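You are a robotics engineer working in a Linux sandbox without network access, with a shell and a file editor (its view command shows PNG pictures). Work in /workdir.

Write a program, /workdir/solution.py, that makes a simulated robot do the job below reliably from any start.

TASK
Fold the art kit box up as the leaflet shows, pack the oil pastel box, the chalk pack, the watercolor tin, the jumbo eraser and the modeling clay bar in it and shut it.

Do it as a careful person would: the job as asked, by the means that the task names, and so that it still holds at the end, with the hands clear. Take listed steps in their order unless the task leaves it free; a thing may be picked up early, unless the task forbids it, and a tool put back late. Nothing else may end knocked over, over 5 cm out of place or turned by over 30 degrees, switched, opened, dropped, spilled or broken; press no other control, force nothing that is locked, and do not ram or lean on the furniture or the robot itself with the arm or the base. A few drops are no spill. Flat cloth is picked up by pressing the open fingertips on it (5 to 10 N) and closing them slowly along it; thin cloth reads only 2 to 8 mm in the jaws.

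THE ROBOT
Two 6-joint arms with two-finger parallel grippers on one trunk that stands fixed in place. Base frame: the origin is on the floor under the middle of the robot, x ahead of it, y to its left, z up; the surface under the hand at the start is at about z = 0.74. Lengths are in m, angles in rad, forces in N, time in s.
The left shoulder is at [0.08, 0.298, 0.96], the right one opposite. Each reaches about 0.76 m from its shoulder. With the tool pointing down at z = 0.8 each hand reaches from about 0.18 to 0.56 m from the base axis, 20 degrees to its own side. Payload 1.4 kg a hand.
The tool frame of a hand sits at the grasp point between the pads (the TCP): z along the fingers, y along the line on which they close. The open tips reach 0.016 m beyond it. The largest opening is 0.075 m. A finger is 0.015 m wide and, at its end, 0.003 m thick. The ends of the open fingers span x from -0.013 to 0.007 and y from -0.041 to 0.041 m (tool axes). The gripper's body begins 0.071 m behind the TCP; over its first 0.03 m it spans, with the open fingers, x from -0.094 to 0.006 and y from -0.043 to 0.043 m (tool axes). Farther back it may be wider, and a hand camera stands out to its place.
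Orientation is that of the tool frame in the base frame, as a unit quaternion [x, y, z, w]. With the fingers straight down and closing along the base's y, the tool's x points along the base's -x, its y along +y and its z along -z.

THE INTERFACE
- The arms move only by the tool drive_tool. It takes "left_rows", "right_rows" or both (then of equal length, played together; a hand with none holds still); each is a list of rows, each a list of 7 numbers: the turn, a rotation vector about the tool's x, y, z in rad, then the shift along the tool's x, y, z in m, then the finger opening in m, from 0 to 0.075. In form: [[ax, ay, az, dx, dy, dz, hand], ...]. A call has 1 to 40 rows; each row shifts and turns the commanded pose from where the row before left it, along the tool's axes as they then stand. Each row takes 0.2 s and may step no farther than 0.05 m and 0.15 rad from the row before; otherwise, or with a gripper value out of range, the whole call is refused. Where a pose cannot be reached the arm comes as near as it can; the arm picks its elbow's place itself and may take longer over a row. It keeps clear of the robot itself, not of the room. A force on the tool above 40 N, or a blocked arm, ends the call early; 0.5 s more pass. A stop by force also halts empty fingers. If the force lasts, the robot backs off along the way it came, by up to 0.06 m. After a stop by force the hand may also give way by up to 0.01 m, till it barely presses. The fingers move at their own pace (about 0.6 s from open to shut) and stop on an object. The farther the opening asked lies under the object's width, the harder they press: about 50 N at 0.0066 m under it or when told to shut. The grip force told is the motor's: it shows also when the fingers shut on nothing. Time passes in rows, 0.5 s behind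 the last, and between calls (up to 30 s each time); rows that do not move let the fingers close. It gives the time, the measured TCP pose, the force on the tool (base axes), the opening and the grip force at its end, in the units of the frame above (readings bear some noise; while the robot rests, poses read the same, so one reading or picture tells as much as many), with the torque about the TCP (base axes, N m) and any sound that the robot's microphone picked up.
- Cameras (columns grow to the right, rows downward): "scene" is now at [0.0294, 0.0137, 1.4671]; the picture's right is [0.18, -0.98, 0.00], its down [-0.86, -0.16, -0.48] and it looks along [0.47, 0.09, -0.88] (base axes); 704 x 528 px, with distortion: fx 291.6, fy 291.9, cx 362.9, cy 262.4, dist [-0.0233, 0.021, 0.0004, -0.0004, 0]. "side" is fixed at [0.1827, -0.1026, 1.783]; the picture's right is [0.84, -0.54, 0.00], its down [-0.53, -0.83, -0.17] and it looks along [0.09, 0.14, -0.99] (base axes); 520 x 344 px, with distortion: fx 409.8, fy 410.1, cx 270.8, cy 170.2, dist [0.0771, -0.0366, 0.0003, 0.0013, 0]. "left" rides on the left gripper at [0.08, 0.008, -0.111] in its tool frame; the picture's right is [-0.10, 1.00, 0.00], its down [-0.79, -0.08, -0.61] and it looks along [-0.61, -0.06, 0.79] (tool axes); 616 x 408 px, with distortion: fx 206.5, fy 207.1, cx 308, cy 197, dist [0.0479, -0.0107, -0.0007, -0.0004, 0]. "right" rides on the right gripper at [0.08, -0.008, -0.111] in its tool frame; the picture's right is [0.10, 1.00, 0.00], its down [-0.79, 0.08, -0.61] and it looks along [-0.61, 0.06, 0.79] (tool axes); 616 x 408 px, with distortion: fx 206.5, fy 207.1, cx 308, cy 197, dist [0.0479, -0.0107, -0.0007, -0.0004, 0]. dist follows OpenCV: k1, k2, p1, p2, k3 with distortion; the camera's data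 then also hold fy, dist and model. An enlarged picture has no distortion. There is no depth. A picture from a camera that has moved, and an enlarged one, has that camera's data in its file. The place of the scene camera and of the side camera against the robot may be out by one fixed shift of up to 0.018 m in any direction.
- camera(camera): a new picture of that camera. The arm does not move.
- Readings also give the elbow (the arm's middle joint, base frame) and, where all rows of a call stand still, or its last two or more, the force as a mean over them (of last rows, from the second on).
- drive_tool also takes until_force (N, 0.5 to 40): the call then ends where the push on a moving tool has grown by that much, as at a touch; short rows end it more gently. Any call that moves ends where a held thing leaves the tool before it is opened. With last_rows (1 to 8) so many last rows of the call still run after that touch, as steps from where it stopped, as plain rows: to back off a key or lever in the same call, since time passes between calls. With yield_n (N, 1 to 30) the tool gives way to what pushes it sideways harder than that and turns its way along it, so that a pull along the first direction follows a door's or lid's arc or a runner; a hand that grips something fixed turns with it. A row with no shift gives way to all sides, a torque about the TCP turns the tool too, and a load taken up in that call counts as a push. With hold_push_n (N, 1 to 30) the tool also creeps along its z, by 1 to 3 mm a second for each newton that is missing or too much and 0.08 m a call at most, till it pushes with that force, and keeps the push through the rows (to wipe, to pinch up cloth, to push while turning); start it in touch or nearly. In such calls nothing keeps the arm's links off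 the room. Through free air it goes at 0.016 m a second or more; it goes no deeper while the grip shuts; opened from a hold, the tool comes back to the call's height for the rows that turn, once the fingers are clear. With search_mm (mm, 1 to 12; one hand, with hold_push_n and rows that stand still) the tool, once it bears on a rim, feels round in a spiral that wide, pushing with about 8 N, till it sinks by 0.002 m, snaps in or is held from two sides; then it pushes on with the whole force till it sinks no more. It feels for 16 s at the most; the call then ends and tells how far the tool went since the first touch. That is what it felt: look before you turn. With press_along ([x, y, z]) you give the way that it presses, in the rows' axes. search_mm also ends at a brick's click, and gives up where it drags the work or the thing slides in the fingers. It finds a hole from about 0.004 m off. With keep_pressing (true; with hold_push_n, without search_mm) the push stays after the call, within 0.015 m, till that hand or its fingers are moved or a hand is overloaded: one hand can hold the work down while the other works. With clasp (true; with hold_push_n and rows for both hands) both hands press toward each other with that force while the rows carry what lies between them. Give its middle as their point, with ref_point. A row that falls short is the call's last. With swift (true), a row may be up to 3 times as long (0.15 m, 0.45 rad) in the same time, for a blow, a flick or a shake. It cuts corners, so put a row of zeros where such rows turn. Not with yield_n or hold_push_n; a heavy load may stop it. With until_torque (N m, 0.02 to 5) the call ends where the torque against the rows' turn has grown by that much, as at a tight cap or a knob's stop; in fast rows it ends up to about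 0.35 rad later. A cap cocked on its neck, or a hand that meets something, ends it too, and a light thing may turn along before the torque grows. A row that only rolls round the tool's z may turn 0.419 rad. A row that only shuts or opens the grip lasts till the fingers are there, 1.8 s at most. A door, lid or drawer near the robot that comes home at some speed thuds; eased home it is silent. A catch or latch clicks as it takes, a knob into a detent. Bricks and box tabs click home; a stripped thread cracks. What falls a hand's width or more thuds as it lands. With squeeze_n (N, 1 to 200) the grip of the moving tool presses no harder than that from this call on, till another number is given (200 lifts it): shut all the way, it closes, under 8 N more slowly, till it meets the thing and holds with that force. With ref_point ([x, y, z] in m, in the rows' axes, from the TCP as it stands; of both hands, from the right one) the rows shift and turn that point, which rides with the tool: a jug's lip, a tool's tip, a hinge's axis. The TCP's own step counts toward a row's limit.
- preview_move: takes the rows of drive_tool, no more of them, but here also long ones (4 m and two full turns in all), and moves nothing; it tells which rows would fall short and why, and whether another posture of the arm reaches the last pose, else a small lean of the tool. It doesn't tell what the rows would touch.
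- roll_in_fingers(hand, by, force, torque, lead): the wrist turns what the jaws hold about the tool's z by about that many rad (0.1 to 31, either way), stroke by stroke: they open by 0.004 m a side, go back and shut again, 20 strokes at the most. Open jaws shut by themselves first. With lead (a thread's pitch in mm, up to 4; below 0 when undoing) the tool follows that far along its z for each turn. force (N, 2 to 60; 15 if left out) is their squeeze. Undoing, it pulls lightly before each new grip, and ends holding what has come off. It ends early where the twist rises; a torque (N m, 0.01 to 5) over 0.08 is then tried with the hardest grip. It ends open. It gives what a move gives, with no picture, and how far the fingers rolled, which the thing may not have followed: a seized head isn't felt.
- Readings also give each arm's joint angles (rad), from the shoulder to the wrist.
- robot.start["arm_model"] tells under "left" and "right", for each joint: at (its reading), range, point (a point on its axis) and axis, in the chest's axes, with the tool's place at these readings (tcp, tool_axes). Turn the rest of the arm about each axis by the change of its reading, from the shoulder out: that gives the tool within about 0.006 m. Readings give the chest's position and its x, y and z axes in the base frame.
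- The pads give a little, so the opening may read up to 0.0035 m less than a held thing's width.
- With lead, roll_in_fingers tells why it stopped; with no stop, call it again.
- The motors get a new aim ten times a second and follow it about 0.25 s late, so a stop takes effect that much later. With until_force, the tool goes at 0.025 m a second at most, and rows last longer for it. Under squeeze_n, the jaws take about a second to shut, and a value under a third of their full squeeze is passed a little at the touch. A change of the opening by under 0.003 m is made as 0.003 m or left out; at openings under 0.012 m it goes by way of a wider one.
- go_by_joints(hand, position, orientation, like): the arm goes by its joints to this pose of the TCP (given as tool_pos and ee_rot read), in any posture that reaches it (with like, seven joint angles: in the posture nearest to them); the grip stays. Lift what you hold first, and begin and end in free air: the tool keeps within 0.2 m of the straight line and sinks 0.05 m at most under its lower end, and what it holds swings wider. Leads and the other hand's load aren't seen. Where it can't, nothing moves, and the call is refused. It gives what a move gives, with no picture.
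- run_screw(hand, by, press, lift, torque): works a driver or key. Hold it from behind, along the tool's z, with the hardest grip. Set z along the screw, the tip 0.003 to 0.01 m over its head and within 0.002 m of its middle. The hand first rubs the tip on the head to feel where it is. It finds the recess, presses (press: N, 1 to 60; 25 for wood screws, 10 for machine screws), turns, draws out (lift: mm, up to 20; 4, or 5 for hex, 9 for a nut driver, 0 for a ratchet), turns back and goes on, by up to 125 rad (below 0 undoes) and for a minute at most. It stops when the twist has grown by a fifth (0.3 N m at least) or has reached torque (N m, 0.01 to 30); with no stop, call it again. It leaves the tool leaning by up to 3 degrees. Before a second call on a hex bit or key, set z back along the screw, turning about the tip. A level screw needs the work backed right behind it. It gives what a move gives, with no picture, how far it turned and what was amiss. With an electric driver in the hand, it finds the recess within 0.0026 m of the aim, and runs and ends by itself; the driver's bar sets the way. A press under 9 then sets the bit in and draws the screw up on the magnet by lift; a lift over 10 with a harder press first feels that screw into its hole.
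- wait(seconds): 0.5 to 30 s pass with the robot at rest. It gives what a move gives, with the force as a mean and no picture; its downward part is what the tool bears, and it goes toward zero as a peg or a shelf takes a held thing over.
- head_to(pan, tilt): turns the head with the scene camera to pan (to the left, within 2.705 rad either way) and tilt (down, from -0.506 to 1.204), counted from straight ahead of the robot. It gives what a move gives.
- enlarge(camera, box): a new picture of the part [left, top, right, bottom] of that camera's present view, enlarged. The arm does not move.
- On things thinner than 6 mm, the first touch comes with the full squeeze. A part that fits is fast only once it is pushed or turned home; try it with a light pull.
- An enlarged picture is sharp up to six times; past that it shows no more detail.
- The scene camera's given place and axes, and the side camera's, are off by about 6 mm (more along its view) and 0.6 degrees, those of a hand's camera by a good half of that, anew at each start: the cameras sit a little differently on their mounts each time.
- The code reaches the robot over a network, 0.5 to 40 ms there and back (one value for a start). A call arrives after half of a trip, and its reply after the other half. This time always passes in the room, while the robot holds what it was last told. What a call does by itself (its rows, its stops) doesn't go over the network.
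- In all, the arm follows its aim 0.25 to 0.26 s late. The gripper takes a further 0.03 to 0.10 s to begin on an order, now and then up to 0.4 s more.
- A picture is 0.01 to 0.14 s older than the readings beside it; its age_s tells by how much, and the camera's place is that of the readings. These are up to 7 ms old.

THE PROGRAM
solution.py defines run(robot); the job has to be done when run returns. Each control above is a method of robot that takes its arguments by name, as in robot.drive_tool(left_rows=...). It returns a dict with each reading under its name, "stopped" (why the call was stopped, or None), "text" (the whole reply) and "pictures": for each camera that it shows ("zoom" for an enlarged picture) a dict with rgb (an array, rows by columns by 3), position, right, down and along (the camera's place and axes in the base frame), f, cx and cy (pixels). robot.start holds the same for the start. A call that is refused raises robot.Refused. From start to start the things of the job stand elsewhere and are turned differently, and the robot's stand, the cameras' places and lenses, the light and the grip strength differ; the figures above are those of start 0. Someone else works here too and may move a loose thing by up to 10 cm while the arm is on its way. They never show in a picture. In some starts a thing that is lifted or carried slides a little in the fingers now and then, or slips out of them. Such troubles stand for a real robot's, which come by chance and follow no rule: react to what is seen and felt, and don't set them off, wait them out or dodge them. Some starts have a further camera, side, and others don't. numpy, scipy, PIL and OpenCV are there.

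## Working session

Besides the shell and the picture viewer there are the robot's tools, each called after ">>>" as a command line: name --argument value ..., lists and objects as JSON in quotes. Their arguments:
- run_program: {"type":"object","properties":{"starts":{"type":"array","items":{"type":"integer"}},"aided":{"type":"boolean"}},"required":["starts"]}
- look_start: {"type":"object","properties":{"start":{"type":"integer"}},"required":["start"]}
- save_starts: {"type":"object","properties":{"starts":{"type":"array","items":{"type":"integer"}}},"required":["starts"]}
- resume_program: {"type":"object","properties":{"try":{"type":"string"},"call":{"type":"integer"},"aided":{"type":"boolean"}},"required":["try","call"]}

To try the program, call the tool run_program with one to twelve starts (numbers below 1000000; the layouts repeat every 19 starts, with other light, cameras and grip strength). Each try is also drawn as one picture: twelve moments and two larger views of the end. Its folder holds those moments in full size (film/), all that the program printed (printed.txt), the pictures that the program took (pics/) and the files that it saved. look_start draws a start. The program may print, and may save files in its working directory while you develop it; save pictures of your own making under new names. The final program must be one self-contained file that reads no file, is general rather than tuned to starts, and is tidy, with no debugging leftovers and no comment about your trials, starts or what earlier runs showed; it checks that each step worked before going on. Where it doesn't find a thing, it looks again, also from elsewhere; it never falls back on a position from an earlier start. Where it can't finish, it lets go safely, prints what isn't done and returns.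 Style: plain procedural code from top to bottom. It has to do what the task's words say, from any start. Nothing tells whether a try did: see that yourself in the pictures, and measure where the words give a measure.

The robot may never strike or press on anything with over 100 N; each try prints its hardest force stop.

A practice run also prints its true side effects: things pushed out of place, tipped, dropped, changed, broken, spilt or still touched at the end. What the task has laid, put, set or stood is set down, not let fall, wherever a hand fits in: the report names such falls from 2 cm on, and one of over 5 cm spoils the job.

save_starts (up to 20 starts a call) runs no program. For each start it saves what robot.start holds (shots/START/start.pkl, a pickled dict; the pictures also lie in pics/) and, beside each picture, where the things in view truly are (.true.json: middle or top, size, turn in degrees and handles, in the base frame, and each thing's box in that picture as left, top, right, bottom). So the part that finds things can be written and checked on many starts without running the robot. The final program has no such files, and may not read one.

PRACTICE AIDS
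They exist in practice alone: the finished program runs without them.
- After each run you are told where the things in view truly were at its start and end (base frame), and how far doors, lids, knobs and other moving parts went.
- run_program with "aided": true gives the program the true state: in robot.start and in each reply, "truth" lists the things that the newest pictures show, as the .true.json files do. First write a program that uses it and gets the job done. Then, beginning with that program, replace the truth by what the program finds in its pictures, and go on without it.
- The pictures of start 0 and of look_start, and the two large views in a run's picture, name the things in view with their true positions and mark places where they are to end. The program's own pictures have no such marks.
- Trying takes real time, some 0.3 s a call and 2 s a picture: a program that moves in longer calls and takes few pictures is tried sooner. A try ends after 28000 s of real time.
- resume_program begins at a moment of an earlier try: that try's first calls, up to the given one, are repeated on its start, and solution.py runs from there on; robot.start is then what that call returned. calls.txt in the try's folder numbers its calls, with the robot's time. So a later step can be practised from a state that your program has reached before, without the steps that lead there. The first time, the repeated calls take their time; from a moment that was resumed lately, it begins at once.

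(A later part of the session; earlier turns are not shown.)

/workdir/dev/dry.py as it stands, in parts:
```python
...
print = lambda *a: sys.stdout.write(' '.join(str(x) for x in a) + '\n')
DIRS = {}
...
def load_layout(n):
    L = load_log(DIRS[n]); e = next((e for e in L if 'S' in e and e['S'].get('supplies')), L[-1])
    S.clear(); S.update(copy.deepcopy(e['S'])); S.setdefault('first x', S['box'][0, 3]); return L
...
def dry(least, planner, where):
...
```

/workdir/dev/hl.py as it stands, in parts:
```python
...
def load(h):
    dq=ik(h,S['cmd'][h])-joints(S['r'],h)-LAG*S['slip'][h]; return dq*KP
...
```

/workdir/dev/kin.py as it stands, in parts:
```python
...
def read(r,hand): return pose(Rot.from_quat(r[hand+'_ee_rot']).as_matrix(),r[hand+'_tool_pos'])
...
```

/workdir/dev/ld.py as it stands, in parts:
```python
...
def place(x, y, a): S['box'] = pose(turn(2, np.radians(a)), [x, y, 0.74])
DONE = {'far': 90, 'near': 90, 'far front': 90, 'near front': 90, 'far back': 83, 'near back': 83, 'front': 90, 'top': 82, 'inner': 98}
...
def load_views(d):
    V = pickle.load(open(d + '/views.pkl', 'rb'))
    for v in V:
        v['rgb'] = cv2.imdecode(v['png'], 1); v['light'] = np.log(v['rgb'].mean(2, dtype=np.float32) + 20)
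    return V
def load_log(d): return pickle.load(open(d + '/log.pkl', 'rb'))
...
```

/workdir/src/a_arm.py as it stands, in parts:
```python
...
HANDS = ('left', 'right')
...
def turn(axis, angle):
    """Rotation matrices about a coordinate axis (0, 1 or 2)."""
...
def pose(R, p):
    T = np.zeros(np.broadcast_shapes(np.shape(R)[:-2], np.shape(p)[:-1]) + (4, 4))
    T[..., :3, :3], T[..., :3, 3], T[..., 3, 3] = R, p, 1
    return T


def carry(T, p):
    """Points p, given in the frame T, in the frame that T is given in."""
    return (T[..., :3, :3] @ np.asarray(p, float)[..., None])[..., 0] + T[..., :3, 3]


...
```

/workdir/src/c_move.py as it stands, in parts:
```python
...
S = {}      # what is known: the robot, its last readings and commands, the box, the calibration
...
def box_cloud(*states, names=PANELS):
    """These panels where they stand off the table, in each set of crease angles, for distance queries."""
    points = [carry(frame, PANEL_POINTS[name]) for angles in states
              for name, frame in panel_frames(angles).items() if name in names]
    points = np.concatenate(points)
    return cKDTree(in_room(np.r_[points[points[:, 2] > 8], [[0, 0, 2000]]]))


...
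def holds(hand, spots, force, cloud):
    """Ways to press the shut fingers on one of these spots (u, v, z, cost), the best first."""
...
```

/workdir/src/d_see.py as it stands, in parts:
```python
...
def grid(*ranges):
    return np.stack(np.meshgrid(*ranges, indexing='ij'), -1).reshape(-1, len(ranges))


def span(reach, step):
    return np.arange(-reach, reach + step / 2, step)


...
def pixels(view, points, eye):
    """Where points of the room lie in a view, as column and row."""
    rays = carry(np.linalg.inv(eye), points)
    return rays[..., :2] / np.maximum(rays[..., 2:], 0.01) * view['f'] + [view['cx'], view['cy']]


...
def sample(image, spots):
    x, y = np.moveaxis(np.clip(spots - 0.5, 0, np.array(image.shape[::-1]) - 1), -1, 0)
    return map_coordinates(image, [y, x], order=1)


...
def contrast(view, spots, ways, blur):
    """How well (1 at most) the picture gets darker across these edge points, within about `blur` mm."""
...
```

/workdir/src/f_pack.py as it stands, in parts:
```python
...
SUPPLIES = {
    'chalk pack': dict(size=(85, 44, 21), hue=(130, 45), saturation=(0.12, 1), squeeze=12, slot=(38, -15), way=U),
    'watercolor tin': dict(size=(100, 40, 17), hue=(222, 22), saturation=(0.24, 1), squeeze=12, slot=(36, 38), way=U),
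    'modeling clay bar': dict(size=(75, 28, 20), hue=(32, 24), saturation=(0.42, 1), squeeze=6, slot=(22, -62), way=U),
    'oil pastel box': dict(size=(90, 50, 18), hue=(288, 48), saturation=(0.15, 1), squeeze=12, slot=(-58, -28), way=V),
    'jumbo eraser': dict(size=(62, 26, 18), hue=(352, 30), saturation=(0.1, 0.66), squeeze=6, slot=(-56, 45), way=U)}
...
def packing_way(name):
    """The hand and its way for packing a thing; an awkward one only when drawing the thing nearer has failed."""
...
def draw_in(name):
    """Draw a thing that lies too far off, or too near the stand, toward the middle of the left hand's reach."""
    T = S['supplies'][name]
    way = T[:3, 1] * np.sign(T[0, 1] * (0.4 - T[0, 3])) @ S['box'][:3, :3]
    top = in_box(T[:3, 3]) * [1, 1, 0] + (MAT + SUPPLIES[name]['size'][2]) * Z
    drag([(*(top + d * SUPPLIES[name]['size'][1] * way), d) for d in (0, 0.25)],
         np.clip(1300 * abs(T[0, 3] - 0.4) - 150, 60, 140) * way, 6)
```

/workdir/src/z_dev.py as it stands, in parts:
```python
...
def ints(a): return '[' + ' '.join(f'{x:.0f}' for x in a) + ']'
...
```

```bash
cd /workdir; grep -h -E "^(==|trouble|way|seen|plan drag|.*dragged|TROUBLE|found)" runs/093_start4/out.txt | cut -c1-190 | tail -22; cat > /tmp/q.py <<'E'
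import sys; sys.argv=sys.argv[:1]
exec(open('/workdir/dev/dry.py').read())
L=load_log('/workdir/runs/104_start42'); S.update(copy.deepcopy(L[400]['S']))
T=S['supplies']['oil pastel box']; print(T)
def drag(spots, shift, push):
    print(np.array(spots), shift)
    for hand in HANDS: print(hand, len(holds(hand, spots, -push*Z, box_cloud(S['angles']))['cost']))
draw_in('oil pastel box')
E
python3 /tmp/q.py; ls runs/104_start42/film | head -20
```

```text
127 dragged |l [156 398 36] e[0 2 -2] F[-1 -0 1] w0 |box [5 -0 1] -356 0 
found 133 {'jumbo': '[346 181]err [1 -2] -2', 'pastel': '[201 152]err [18 1] -9', 'clay': '[477 183]err [1 -3] -2'} missing set()
found 134 {'chalk': '[344 -257]err [-0 -3] 0', 'watercolor': '[339 -204]err [1 -2] -0'} missing set()
== 294.7 loose ['modeling clay bar', 'oil pastel box', 'jumbo eraser']
plan drag left [64 417 37] [50 4 0] [[-0.9, 0.08, -0.43], [0.32, -0.56, -0.77]]
136 dragged |l [112 419 38] e[-1 -2 0] F[1 -0 -2] w0 |box [5 -0 1] -356 0 
found 142 {'jumbo': '[357 180]err [1 -3] -1', 'pastel': '[201 152]err [18 1] -9', 'clay': '[477 183]err [1 -3] -1'} missing set()
found 143 {'chalk': '[344 -257]err [-0 -3] 0', 'watercolor': '[339 -204]err [1 -2] -0'} missing set()
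== 315.3 loose ['modeling clay bar', 'oil pastel box', 'jumbo eraser']
plan drag left [74 416 37] [50 5 0] [[-0.93, 0.34, -0.14], [0.12, -0.07, -0.99]]
145 dragged |l [121 417 36] e[-3 -4 -2] F[0 1 1] w0 |box [5 -0 1] -356 0 
found 151 {'jumbo': '[375 183]err [1 -3] -2', 'pastel': '[201 152]err [18 1] -9', 'clay': '[477 182]err [2 -3] -0'} missing set()
found 152 {'chalk': '[344 -256]err [-0 -2] 0', 'watercolor': '[339 -204]err [1 -2] -1'} missing set()
== 332.9 loose ['modeling clay bar', 'oil pastel box', 'jumbo eraser']
plan drag left [99 418 37] [50 3 0] [[-0.14, -0.96, 0.26], [-0.14, -0.24, -0.96]]
154 dragged |l [147 424 34] e[-1 3 -4] F[0 -0 2] w0 |box [5 -0 1] -356 0 
found 160 {'jumbo': '[399 188]err [4 -2] -3', 'pastel': '[201 152]err [18 1] -9', 'clay': '[477 182]err [2 -4] -1'} missing set()
found 161 {'chalk': '[344 -257]err [0 -3] 2', 'watercolor': '[339 -204]err [1 -2] -0'} missing set()
== 355.1 loose ['modeling clay bar', 'oil pastel box', 'jumbo eraser']
plan drag left [116 421 37] [50 2 0] [[-0.03, 0.81, 0.58], [0.32, 0.56, -0.77]]
163 dragged |l [166 423 36] e[0 -1 -2] F[0 0 -1] w0 |box [5 -0 1] -356 0 
TROUBLE 168 could not pack: modeling clay bar, oil pastel box, jumbo eraser
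[[ 0.12  0.99  0.    0.18]
 [-0.99  0.12  0.    0.15]
 [ 0.    0.    1.    0.75]
 [ 0.    0.    0.    1.  ]]
[[-313.44  101.58   23.      0.  ]
 [-303.25  108.82   23.      0.25]] [106.63  75.76   0.  ]
left 0
right 0
00_0s.png
01_36s.png
02_78s.png
03_130s.png
04_202s.png
05_293s.png
06_364s.png
07_514s.png
08_705s.png
09_872s.png
10_1026s.png
11_1182s.png
```

View /workdir/runs/104_start42/film/11_1182s.png

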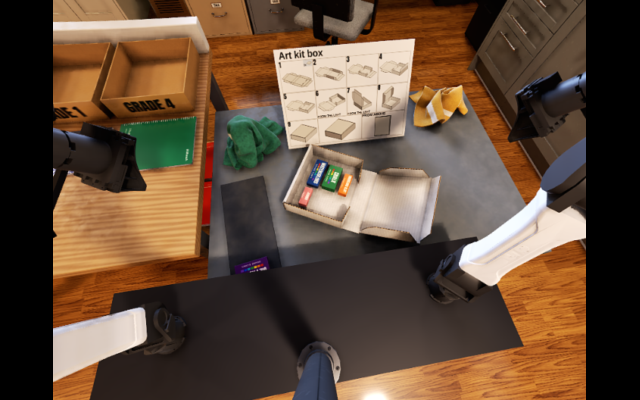

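```bash
cd /workdir; ls runs/104_start42/ runs/104_start42/pics | head -30 | tr '\n' ' '; ls shots | tr '\n' ' '; cat shots/4/pics/*scene.true.json | python3 -c "
import json,sys
d=json.load(sys.stdin)
for t in (d if isinstance(d,list) else d.get('things',d)):
    if 'art kit box ' not in t['name']: print({k:v for k,v in t.items() if k!='box'})"
```

```text
runs/104_start42/: calls.txt film film.png log.pkl looks.pkl out.txt pics printed.txt solution.py views.pkl  runs/104_start42/pics: 000_left.json 000_left.png 000_right.json 000_right.png 000_scene.json 000_scene.png 000_side.json 000_side.png 005_scene.json 005_scene.png 006_zoom.json 006_zoom.png 007_zoom.json 007_zoom.png 008_zoom.json 008_zoom.png 009_zoom.json 0 1 10 11 12 13 14 15 16 17 18 2 3 4 5 6 7 8 9 {'name': 'art kit box', 'centre': [0.318, -0.24, 0.741], 'size': [0.223, 0.183, 0.003], 'yaw': -176.0, 'tilt': 0, 'foot_top_z': [0.74, 0.743]}
{'name': 'oil pastel box', 'centre': [0.188, 0.151, 0.754], 'size': [0.09, 0.05, 0.018], 'yaw': 99.0, 'tilt': 0, 'foot_top_z': [0.745, 0.763]}
{'name': 'chalk pack', 'centre': [0.267, 0.148, 0.755], 'size': [0.085, 0.044, 0.021], 'yaw': 95.0, 'tilt': 0, 'foot_top_z': [0.745, 0.766]}
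{'name': 'watercolor tin', 'centre': [0.338, 0.168, 0.753], 'size': [0.1, 0.04, 0.017], 'yaw': 99.0, 'tilt': 0, 'foot_top_z': [0.745, 0.762]}
{'name': 'jumbo eraser', 'centre': [0.403, 0.164, 0.754], 'size': [0.062, 0.026, 0.018], 'yaw': 95.0, 'tilt': 0, 'foot_top_z': [0.745, 0.763]}
{'name': 'modeling clay bar', 'centre': [0.459, 0.183, 0.755], 'size': [0.075, 0.028, 0.02], 'yaw': 99.0, 'tilt': 0, 'foot_top_z': [0.745, 0.765]}
```

```bash
cd /workdir; for d in runs/092* runs/093*; do echo == $d; grep -h -E "^(==|trouble|plan drag|TROUBLE|found.*pastel|CRASH|end|DONE)" $d/out.txt | cut -c1-230 | sed 's/err \[[^]]*\] [-0-9]*//g' | tail -9; done | cut -c1-170; cat src/x12.py
```

```text
== runs/092_start18
TROUBLE 7 the left hand cannot reach
end t 6.2
== runs/092_start4
TROUBLE 7 the left hand cannot reach
end t 5.3
== runs/093_start15
trouble: the watercolor tin is not where it was
found 201 {'pastel': '[620 130]', 'watercolor': '[360 181]', 'chalk': '[542 139]', 'jumbo': '[393 130]'} missing set()
== 385.5 loose ['chalk pack', 'watercolor tin', 'oil pastel box', 'jumbo eraser']
trouble: the watercolor tin is not where it was
found 220 {'pastel': '[621 130]', 'chalk': '[543 140]', 'watercolor': '[343 76]', 'jumbo': '[394 134]'} missing set()
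== 421.2 loose ['chalk pack', 'watercolor tin', 'oil pastel box', 'jumbo eraser']
trouble: the watercolor tin is not where it was
TROUBLE 228 could not pack: chalk pack, watercolor tin, oil pastel box, jumbo eraser
end t 436.0
== runs/093_start18
trouble: the jumbo eraser is not where it was
found 203 {'clay': '[391 213]', 'chalk': '[591 250]', 'pastel': '[669 246]', 'watercolor': '[407 414]', 'jumbo': '[454 217]'} missing set()
== 406.1 loose ['chalk pack', 'watercolor tin', 'modeling clay bar', 'oil pastel box', 'jumbo eraser']
trouble: the jumbo eraser is not where it was
found 218 {'clay': '[392 213]', 'chalk': '[591 250]', 'pastel': '[668 246]', 'watercolor': '[406 414]', 'jumbo': '[455 219]'} missing set()
== 430.6 loose ['chalk pack', 'watercolor tin', 'modeling clay bar', 'oil pastel box', 'jumbo eraser']
trouble: the jumbo eraser is not where it was
TROUBLE 226 could not pack: chalk pack, watercolor tin, modeling clay bar, oil pastel box, jumbo eraser
end t 439.6
== runs/093_start4
plan drag left [74 416 37] [50 5 0] [[-0.93, 0.34, -0.14], [0.12, -0.07, -0.99]]
found 151 {'jumbo': '[375 183]', 'pastel': '[201 152]', 'clay': '[477 182]'} missing set()
== 332.9 loose ['modeling clay bar', 'oil pastel box', 'jumbo eraser']
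plan drag left [99 418 37] [50 3 0] [[-0.14, -0.96, 0.26], [-0.14, -0.24, -0.96]]
found 160 {'jumbo': '[399 188]', 'pastel': '[201 152]', 'clay': '[477 182]'} missing set()
== 355.1 loose ['modeling clay bar', 'oil pastel box', 'jumbo eraser']
plan drag left [116 421 37] [50 2 0] [[-0.03, 0.81, 0.58], [0.32, 0.56, -0.77]]
TROUBLE 168 could not pack: modeling clay bar, oil pastel box, jumbo eraser
end t 375.6
== runs/093_start6
plan drag left [87 367 37] [-49 8 0] [[-0.78, -0.6, -0.17], [0.0, 0.28, -0.96]]
found 86 {'clay': '[207 173]', 'pastel': '[444 135]'} missing set()
== 225.9 loose ['modeling clay bar', 'oil pastel box']
plan drag left [-166 393 39] [83 -4 0] [[0.06, -0.94, 0.35], [-0.56, -0.32, -0.77]]
found 102 {'watercolor': '[383 -195]', 'pastel': '[291 -242]', 'chalk': '[379 -249]', 'jumbo': '[292 -179]'} missing set()
== 269.3 loose ['modeling clay bar']
found 115 {'clay': '[361 -294]', 'watercolor': '[383 -194]', 'pastel': '[292 -242]', 'chalk': '[380 -249]', 'jumbo': '[292 -179]'} missing set()
== 299.8 loose []
end t 299.8
def once(planner, name):
    plan, goal = best_plan(planner, [name], PACKING_PLACE, 0)
    if goal is not None:
        print('move'); move_box(goal); look(('back', 'lid')); plan = planner(name)
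    print('==', S['reading']['time'], name, plan['after'])
    try: plan['action'](**plan)
    except Trouble as t: print('trouble', t); let_go()
    look(list(plan['after']) + ['back', 'lid'], plan['after'])
def main():
    S['angles'] |= {'back': 42, 'lid': 20, 'near wing': 69}
    look(('back', 'lid', 'near wing'))
    S['stepwise'] = True
    once(plan_wing, 'near wing')
    if S['angles']['near wing'] < 84: once(plan_wing, 'near wing')
    if S['angles']['near wing'] < 84: return
    S['stepwise'] = False
    once(plan_flap, 'flap')
    S['stepwise'] = True
    once(plan_flap, 'flap')
    if S['angles']['flap'] > 88 and S['angles']['near wing'] > 84:
        once(plan_shut, 'lid')
        call('wait', seconds=20); call('camera', camera='scene'); st('end', [])
CRUTCH = 0
```

```bash
cd /workdir; cat > dev/t_items.py <<'E'
import sys, json; args=sys.argv[1:]; sys.argv=sys.argv[:1]
exec(open('/workdir/dev/dry.py').read())
_p=print
def items(n):
    out={}
    for f in glob.glob(f'/workdir/shots/{n}/pics/*.true.json'):
        d=json.load(open(f))
        for t in (d if isinstance(d,list) else d.get('things',d)):
            if t['name'] in SUPPLIES: out[t['name']]=pose(turn(2,np.radians(t['yaw'])),t['centre'])
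    return out
class Got(Exception): pass
def travel(goals):
    h=[h for h in goals if goals[h]['T'][2,3]<0.9][0]; raise Got(f"{h[0]} z{goals[h]['T'][:3,2].round(1)}")
for n in map(int,args):
    load_layout(n); place(0.411,-0.08,-25); S['angles']|=DONE|{'back':7,'lid':16,'flap':57,'far wing':98,'near wing':98}
    S['supplies']=items(n); s=f'{n}:'
    for name,T in sorted(S['supplies'].items(), key=lambda i:i[1][0,3]):
        log=[]; print=lambda *a: log.append(a)
        s+=f" | {name.split()[-2][:3]} {ints(1000*T[:2,3])}"
        try: packing_way(name); s+=f' {log[0][2][0]}{log[0][3]}'
        except NoPosture:
            s+=f" {log[0][3] if log else 'x'} DRAG"
            try: draw_in(name)
            except Got as g: s+=f' {g}'
            except NoPosture: s+=' FAIL'
    _p(s)
E
export OMP_NUM_THREADS=1; (python3 dev/t_items.py 0 1 2 3 4 5 6 7 8 > /tmp/a.txt & python3 dev/t_items.py 9 10 11 12 13 14 15 16 17 18 > /tmp/b.txt; wait); cat /tmp/a.txt /tmp/b.txt
```

```text
0: | cla [229 246] x DRAG l z[-0.2  0.2 -1. ] | jum [283 270] l0.0 | wat [348 271] l0.7 | cha [417 297] l0.9 | pas [496 301] l0.0
1: | cla [246 157] l1.1 | jum [305 157] l0.0 | wat [365 133] l0.7 | cha [439 131] l0.9 | pas [513 103] l0.0
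2: | cla [270 154] l0.9 | jum [328 167] l0.0 | wat [392 156] l0.7 | cha [465 170] l0.9 | pas [543 159] l0.0
3: | pas [364 246] l0.0 | cha [435 279] l0.9 | wat [489 330] l0.7 | jum [549 356] l0.3 | cla [590 398] l0.9
4: | pas [188 151] x DRAG l z[-0.5 -0.  -0.8] | cha [267 148] l0.9 | wat [338 168] l0.7 | jum [403 164] l0.0 | cla [459 183] l0.9
5: | cla [273 150] l0.9 | jum [328 172] l0.0 | wat [393 171] l0.7 | cha [463 196] l0.9 | pas [542 198] l0.2
6: | cla [213 176] x DRAG l z[-0.2  0.1 -1. ] | jum [272 180] l0.0 | wat [334 159] l0.7 | cha [408 160] l0.9 | pas [483 138] l0.0
7: | cla [239 251] 2.8 DRAG l z[-0.2 -0.4 -0.9] | jum [297 263] l0.0 | wat [361 250] l0.7 | cha [434 262] l0.9 | pas [512 250] l0.0
8: | cla [299 215] l0.9 | jum [354 237] l0.0 | wat [419 236] l0.7 | cha [489 260] l0.9 | pas [568 261] l0.0
9: | cla [227 188] 4.3 DRAG l z[-0.2  0.2 -1. ] | jum [281 212] l0.0 | wat [347 213] l0.7 | cha [416 239] l0.9 | pas [494 243] l0.0
10: | pas [243 96] l0.6 | cha [321 84] l0.9 | wat [394 97] l0.7 | jum [458 86] l0.0 | cla [516 98] x DRAG l z[ 0.4 -0.2 -0.9]
11: | pas [242 159] l0.8 | cha [319 141] l0.9 | wat [392 148] l0.7 | jum [455 131] l0.0 | cla [514 139] l0.9
12: | cla [307 146] l0.9 | jum [364 159] l0.0 | wat [429 147] l0.7 | cha [501 160] l0.9 | pas [580 148] l2.0
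13: | cla [327 203] l0.9 | jum [386 207] l0.0 | wat [447 186] l0.7 | cha [521 188] l0.9 | pas [597 165] x DRAG l z[ 0.2 -0.3 -0.9]
14: | cla [352 233] l0.9 | jum [409 250] l0.0 | wat [474 242] l0.7 | cha [546 260] l0.9 | pas [624 254] x DRAG l z[ 0.4  0.3 -0.8]
15: | cla [344 115] l0.9 | jum [402 128] l0.0 | wat [466 117] l0.7 | cha [539 129] l0.9 | pas [617 118] x DRAG l z[ 0.3 -0.4 -0.8]
16: | cla [242 318] 3.8 DRAG l z[-0.3 -0.  -1. ] | jum [301 318] l0.0 | wat [361 294] l0.7 | cha [435 292] l0.9 | pas [509 265] l0.0
17: | cla [286 123] l0.9 | jum [342 142] l0.0 | wat [407 137] l0.7 | cha [478 158] l0.9 | pas [557 155] l0.6
18: | cla [396 216] l0.9 | jum [452 236] l0.0 | wat [517 233] l0.7 | cha [588 254] l1.9 | pas [667 253] x DRAG l z[ 0.5  0.4 -0.8]
```

```bash
cd /workdir; cat > /tmp/q.py <<'E'
import json,glob
for n in range(19):
    out={}
    for f in glob.glob(f'/workdir/shots/{n}/pics/*.true.json'):
        d=json.load(open(f))
        for t in (d if isinstance(d,list) else d.get('things',d)):
            if 'art kit box' not in t['name'] and t['name'].split()[-1] not in ('box','pack','tin','eraser','bar'): out[t['name']]=(t['centre'],t.get('size'),t.get('yaw'))
    print(n,out)
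E
python3 /tmp/q.py | cut -c1-250 | head -4; python3 - <<'E'
import cv2,numpy as np
ims=[cv2.imread(f'/workdir/runs/{d}/pics/005_scene.png') for d in ('103_start2','103_start8','104_start29','103_start13','104_start37','103_start3')]
ims=[i[60:400,100:620] for i in ims]
cv2.imwrite('/tmp/m.png',np.vstack([np.hstack(ims[:3]),np.hstack(ims[3:])]))
E
```

```text
0 {'supplies mat': ([0.367, 0.281, 0.742], [0.14, 0.34, 0.005], -78.0)}
1 {}
2 {'supplies mat': ([0.413, 0.163, 0.742], [0.14, 0.34, 0.005], -89.0)}
3 {'supplies mat': ([0.475, 0.313, 0.742], [0.14, 0.34, 0.005], 124.0)}
```

View /tmp/m.png

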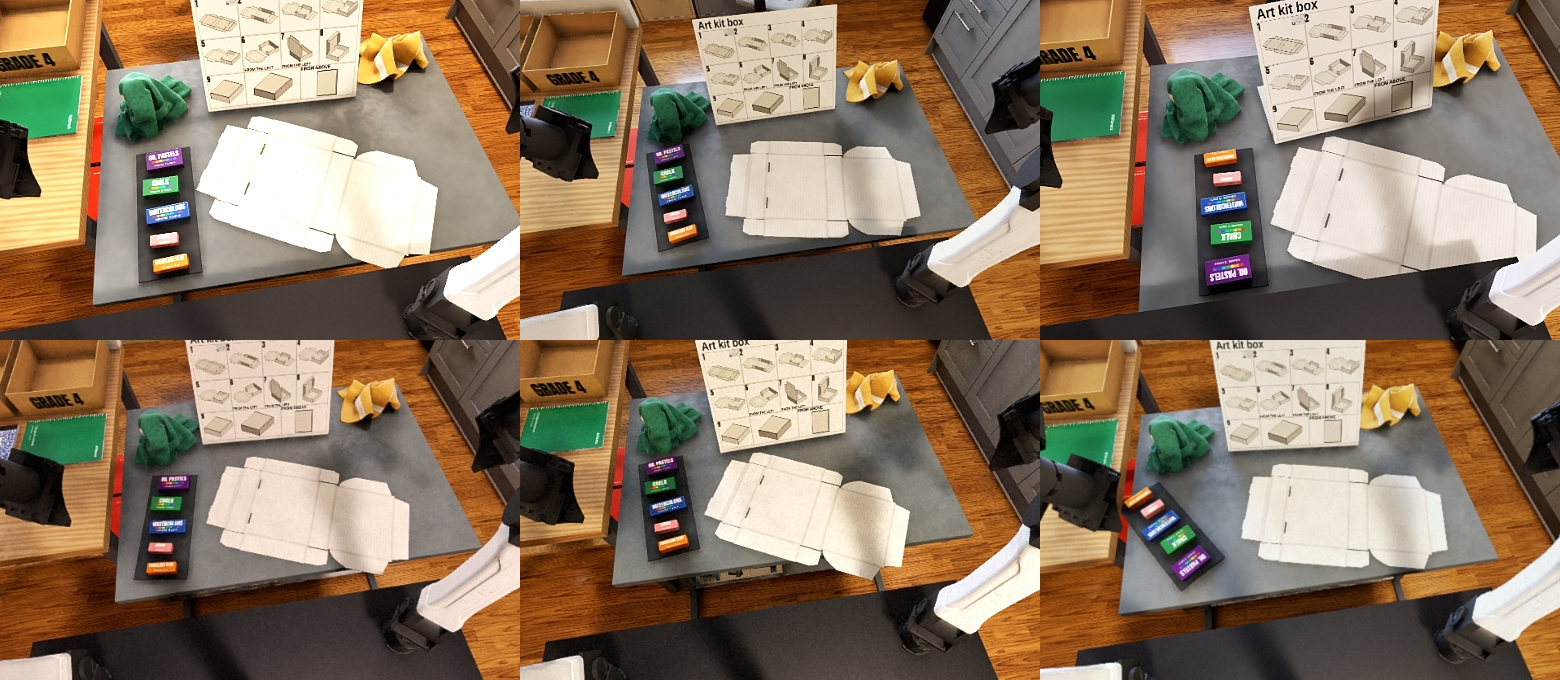

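```bash
cd /workdir; sed -n 1,112p src/d_see.py; cat > /tmp/q.py <<'E'
import sys; sys.argv=sys.argv[:1]
exec(open('/workdir/dev/dry.py').read())
for n in (2,8,10,13,18,3):
    load_layout(n); Vs=load_views(DIRS[n]); v=[v for v in Vs[:30] if v['camera']=='scene'][0]; v=dict(v,eye=S['mount']['scene'])
    ys=span(0.5,0.02); foot=carry(S['leaflet'],grid([0],ys,[0.005])); sp=pixels(v,foot,v['eye'])
    print(n,''.join(str(int(np.clip(c*10,0,9))) for c in contrast(v,sp,np.array([0,1]),6)), ''.join(str(int(np.clip((c-4)*5,0,9))) for c in sample(v['light'],sp-[0,6])))
E
python3 /tmp/q.py
```

```text
# ---------------------------------------------------------------- seeing
# A view is an enlarged picture with the true pose of its camera ('eye'). The box is found in views by
# laying its edges over them. What is fitted is a row of numbers; several rows are tried at once.

CREASES = list(PANELS)[1:]
LATCHED = dict.fromkeys(('far', 'near', 'far front', 'near front', 'front'), 90) | dict(top=82, inner=97)


def nudge(x):
    """Poses for rows of six numbers: a turn in degrees and a shift in mm."""
    R = Rotation.from_rotvec(np.radians(x[..., :3]).reshape(-1, 3)).as_matrix()
    return pose(R.reshape(x.shape[:-1] + (3, 3)), x[..., 3:] / 1000)


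def slid(T, x):
    """The pose T, slid over the table by rows of three numbers: u and v in mm and a turn in degrees."""
    return T @ pose(turn(2, np.radians(x[..., 2])), x[..., :3] * [0.001, 0.001, 0])


def grid(*ranges):
    return np.stack(np.meshgrid(*ranges, indexing='ij'), -1).reshape(-1, len(ranges))


def span(reach, step):
    return np.arange(-reach, reach + step / 2, step)


def camera_pose(picture):
    R = Rotation.from_matrix(np.column_stack([picture[k] for k in ('right', 'down', 'along')]))
    return pose(R.as_matrix(), picture['position'])


def pixels(view, points, eye):
    """Where points of the room lie in a view, as column and row."""
    rays = carry(np.linalg.inv(eye), points)
    return rays[..., :2] / np.maximum(rays[..., 2:], 0.01) * view['f'] + [view['cx'], view['cy']]


def take_view(camera, points):
    """A picture of the part of a camera's field that holds these points of the room."""
    whole = S['lens'][camera]
    eye = true_pose(camera) @ S['mount'][camera] if camera in HANDS else S['mount'][camera]
    size, spots = whole['size'], pixels(whole, points, eye)
    low = np.clip(spots.min(0) - 8, 0, size * 0.8)
    high = np.clip(spots.max(0) + 8, low + size * 0.2, size)
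    view = dict(call('enlarge', camera=camera, box=[int(n) for n in (*low, *high)])['pictures']['zoom'], camera=camera, eye=eye)
    view['light'] = np.log(view['rgb'].mean(2, dtype=np.float32) + 20)
    view['scale'] = view['f'] / np.linalg.norm(np.mean(points, 0) - eye[:3, 3]) / 1000      # pixels for a mm
    if camera in HANDS:
        view['joints'] = joints_under_load(camera)
    return view


def in_picture(view, spots):
    """Which of these pixels are in the view and not hidden by the camera's own gripper."""
    x, y = np.moveaxis((spots - [view['cx'], view['cy']]) / view['f'], -1, 0)
    free = (np.abs(x) > np.minimum(0.2 + y, 0.65)) | (view['camera'] not in HANDS)
    return free & ((spots > 3) & (spots < np.array(view['light'].shape[::-1]) - 3)).all(-1)


def sample(image, spots):
    x, y = np.moveaxis(np.clip(spots - 0.5, 0, np.array(image.shape[::-1]) - 1), -1, 0)
    return map_coordinates(image, [y, x], order=1)


def frames_for(angles):
    """The panels' frames, stacked, for rows of crease angles."""
    frames = panel_frames(dict(zip(CREASES, np.moveaxis(angles, -1, 0))))
    return np.stack(np.broadcast_arrays(*frames.values()), -3)


def eye_over_panels(box, frames, eye):
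    """The camera's place against each panel, as if that lay flat in the blank."""
    return carry(np.linalg.inv(frames), 1000 * carry(np.linalg.inv(box), eye[..., :3, 3])[..., None, :])


def rim_in_sight(box, frames, eye, chosen):
    """Which of the chosen rim points are seen on the box's outline, and which on a cut edge before another panel."""
    eyes = eye_over_panels(box, frames, eye) - CARD / 2 * Z
    inner = eyes[..., 2] > 0
    own, beyond = RIM_PANEL[chosen], RIM_BEYOND[chosen]
    seen, backed = (beyond < 0) | (inner[..., own] != inner[..., beyond]), False
    points = carry(frames[..., own, :, :], RIM[chosen])
    for k in range(len(PANELS)):
        flat = (points - frames[..., k, None, :3, 3]) @ frames[..., k, :3, :3] - CARD / 2 * Z
        e = eyes[..., k, None, :]
        share = flat[..., 2] / (flat[..., 2] - e[..., 2] + 1e-9)
        in_line = (own != k) & (beyond != k) & (share < 1) & (panel_at(flat + share[..., None] * (e - flat)) == k)
        seen, backed = seen & ~(in_line & (share > 0.003)), backed | in_line & (share < -0.003)
    return seen & ~backed, seen & backed & (beyond < 0)


def rim_pixels(view, box, frames, eye, chosen):
    """Where the chosen rim points lie in a view, on the faces toward the camera, and the way out across the edge."""
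    own = RIM_PANEL[chosen]
    inner = eye_over_panels(box, frames, eye)[..., own, 2:] > CARD / 2
    face = RIM[chosen] + np.where(inner, 0.5, -0.5) * CARD * Z
    eye = (np.linalg.inv(box) @ eye)[..., None, :, :]
    spots, ahead = (pixels(view, carry(frames[..., own, :, :], p) / 1000, eye)
                    for p in (face, face + np.cross(Z, RIM_OUT[chosen])))
    return spots, unit((ahead - spots)[..., ::-1] * [-1, 1] + 1e-9) * np.where(inner, 1, -1)


def contrast(view, spots, ways, blur):
    """How well (1 at most) the picture gets darker across these edge points, within about `blur` mm."""
    sigma = max(blur * view['scale'], 0.8)
    if blur not in view:
        view[blur] = cv2.GaussianBlur(view['light'], (0, 0), sigma * 0.7)
    step = sample(view[blur], spots - sigma * ways) - sample(view[blur], spots + sigma * ways)
    return np.clip(step / 0.25, -0.4, 1)

2 000000299999999999999999999954009996997053342064444 400004577777777777677777777756522012101134647544433
8 000000000999999999999999999999900999599907230407999 210000244367664766777467777276630000000102366243333
10 000000000069999999999999999999990299003850000104010 555544134447702144445657777777774555466504455534265
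13 000000000999999999999999999999983090994356200114000 220003444777666777776477777677532020222123342657333
18 000000000999999999999999999999023434967998100004000 233334544777777777777777766667344443027731133315554
3 000000000000000999999999999999999999112094984970400 444444443346666766676656666666666666666000101110455
```

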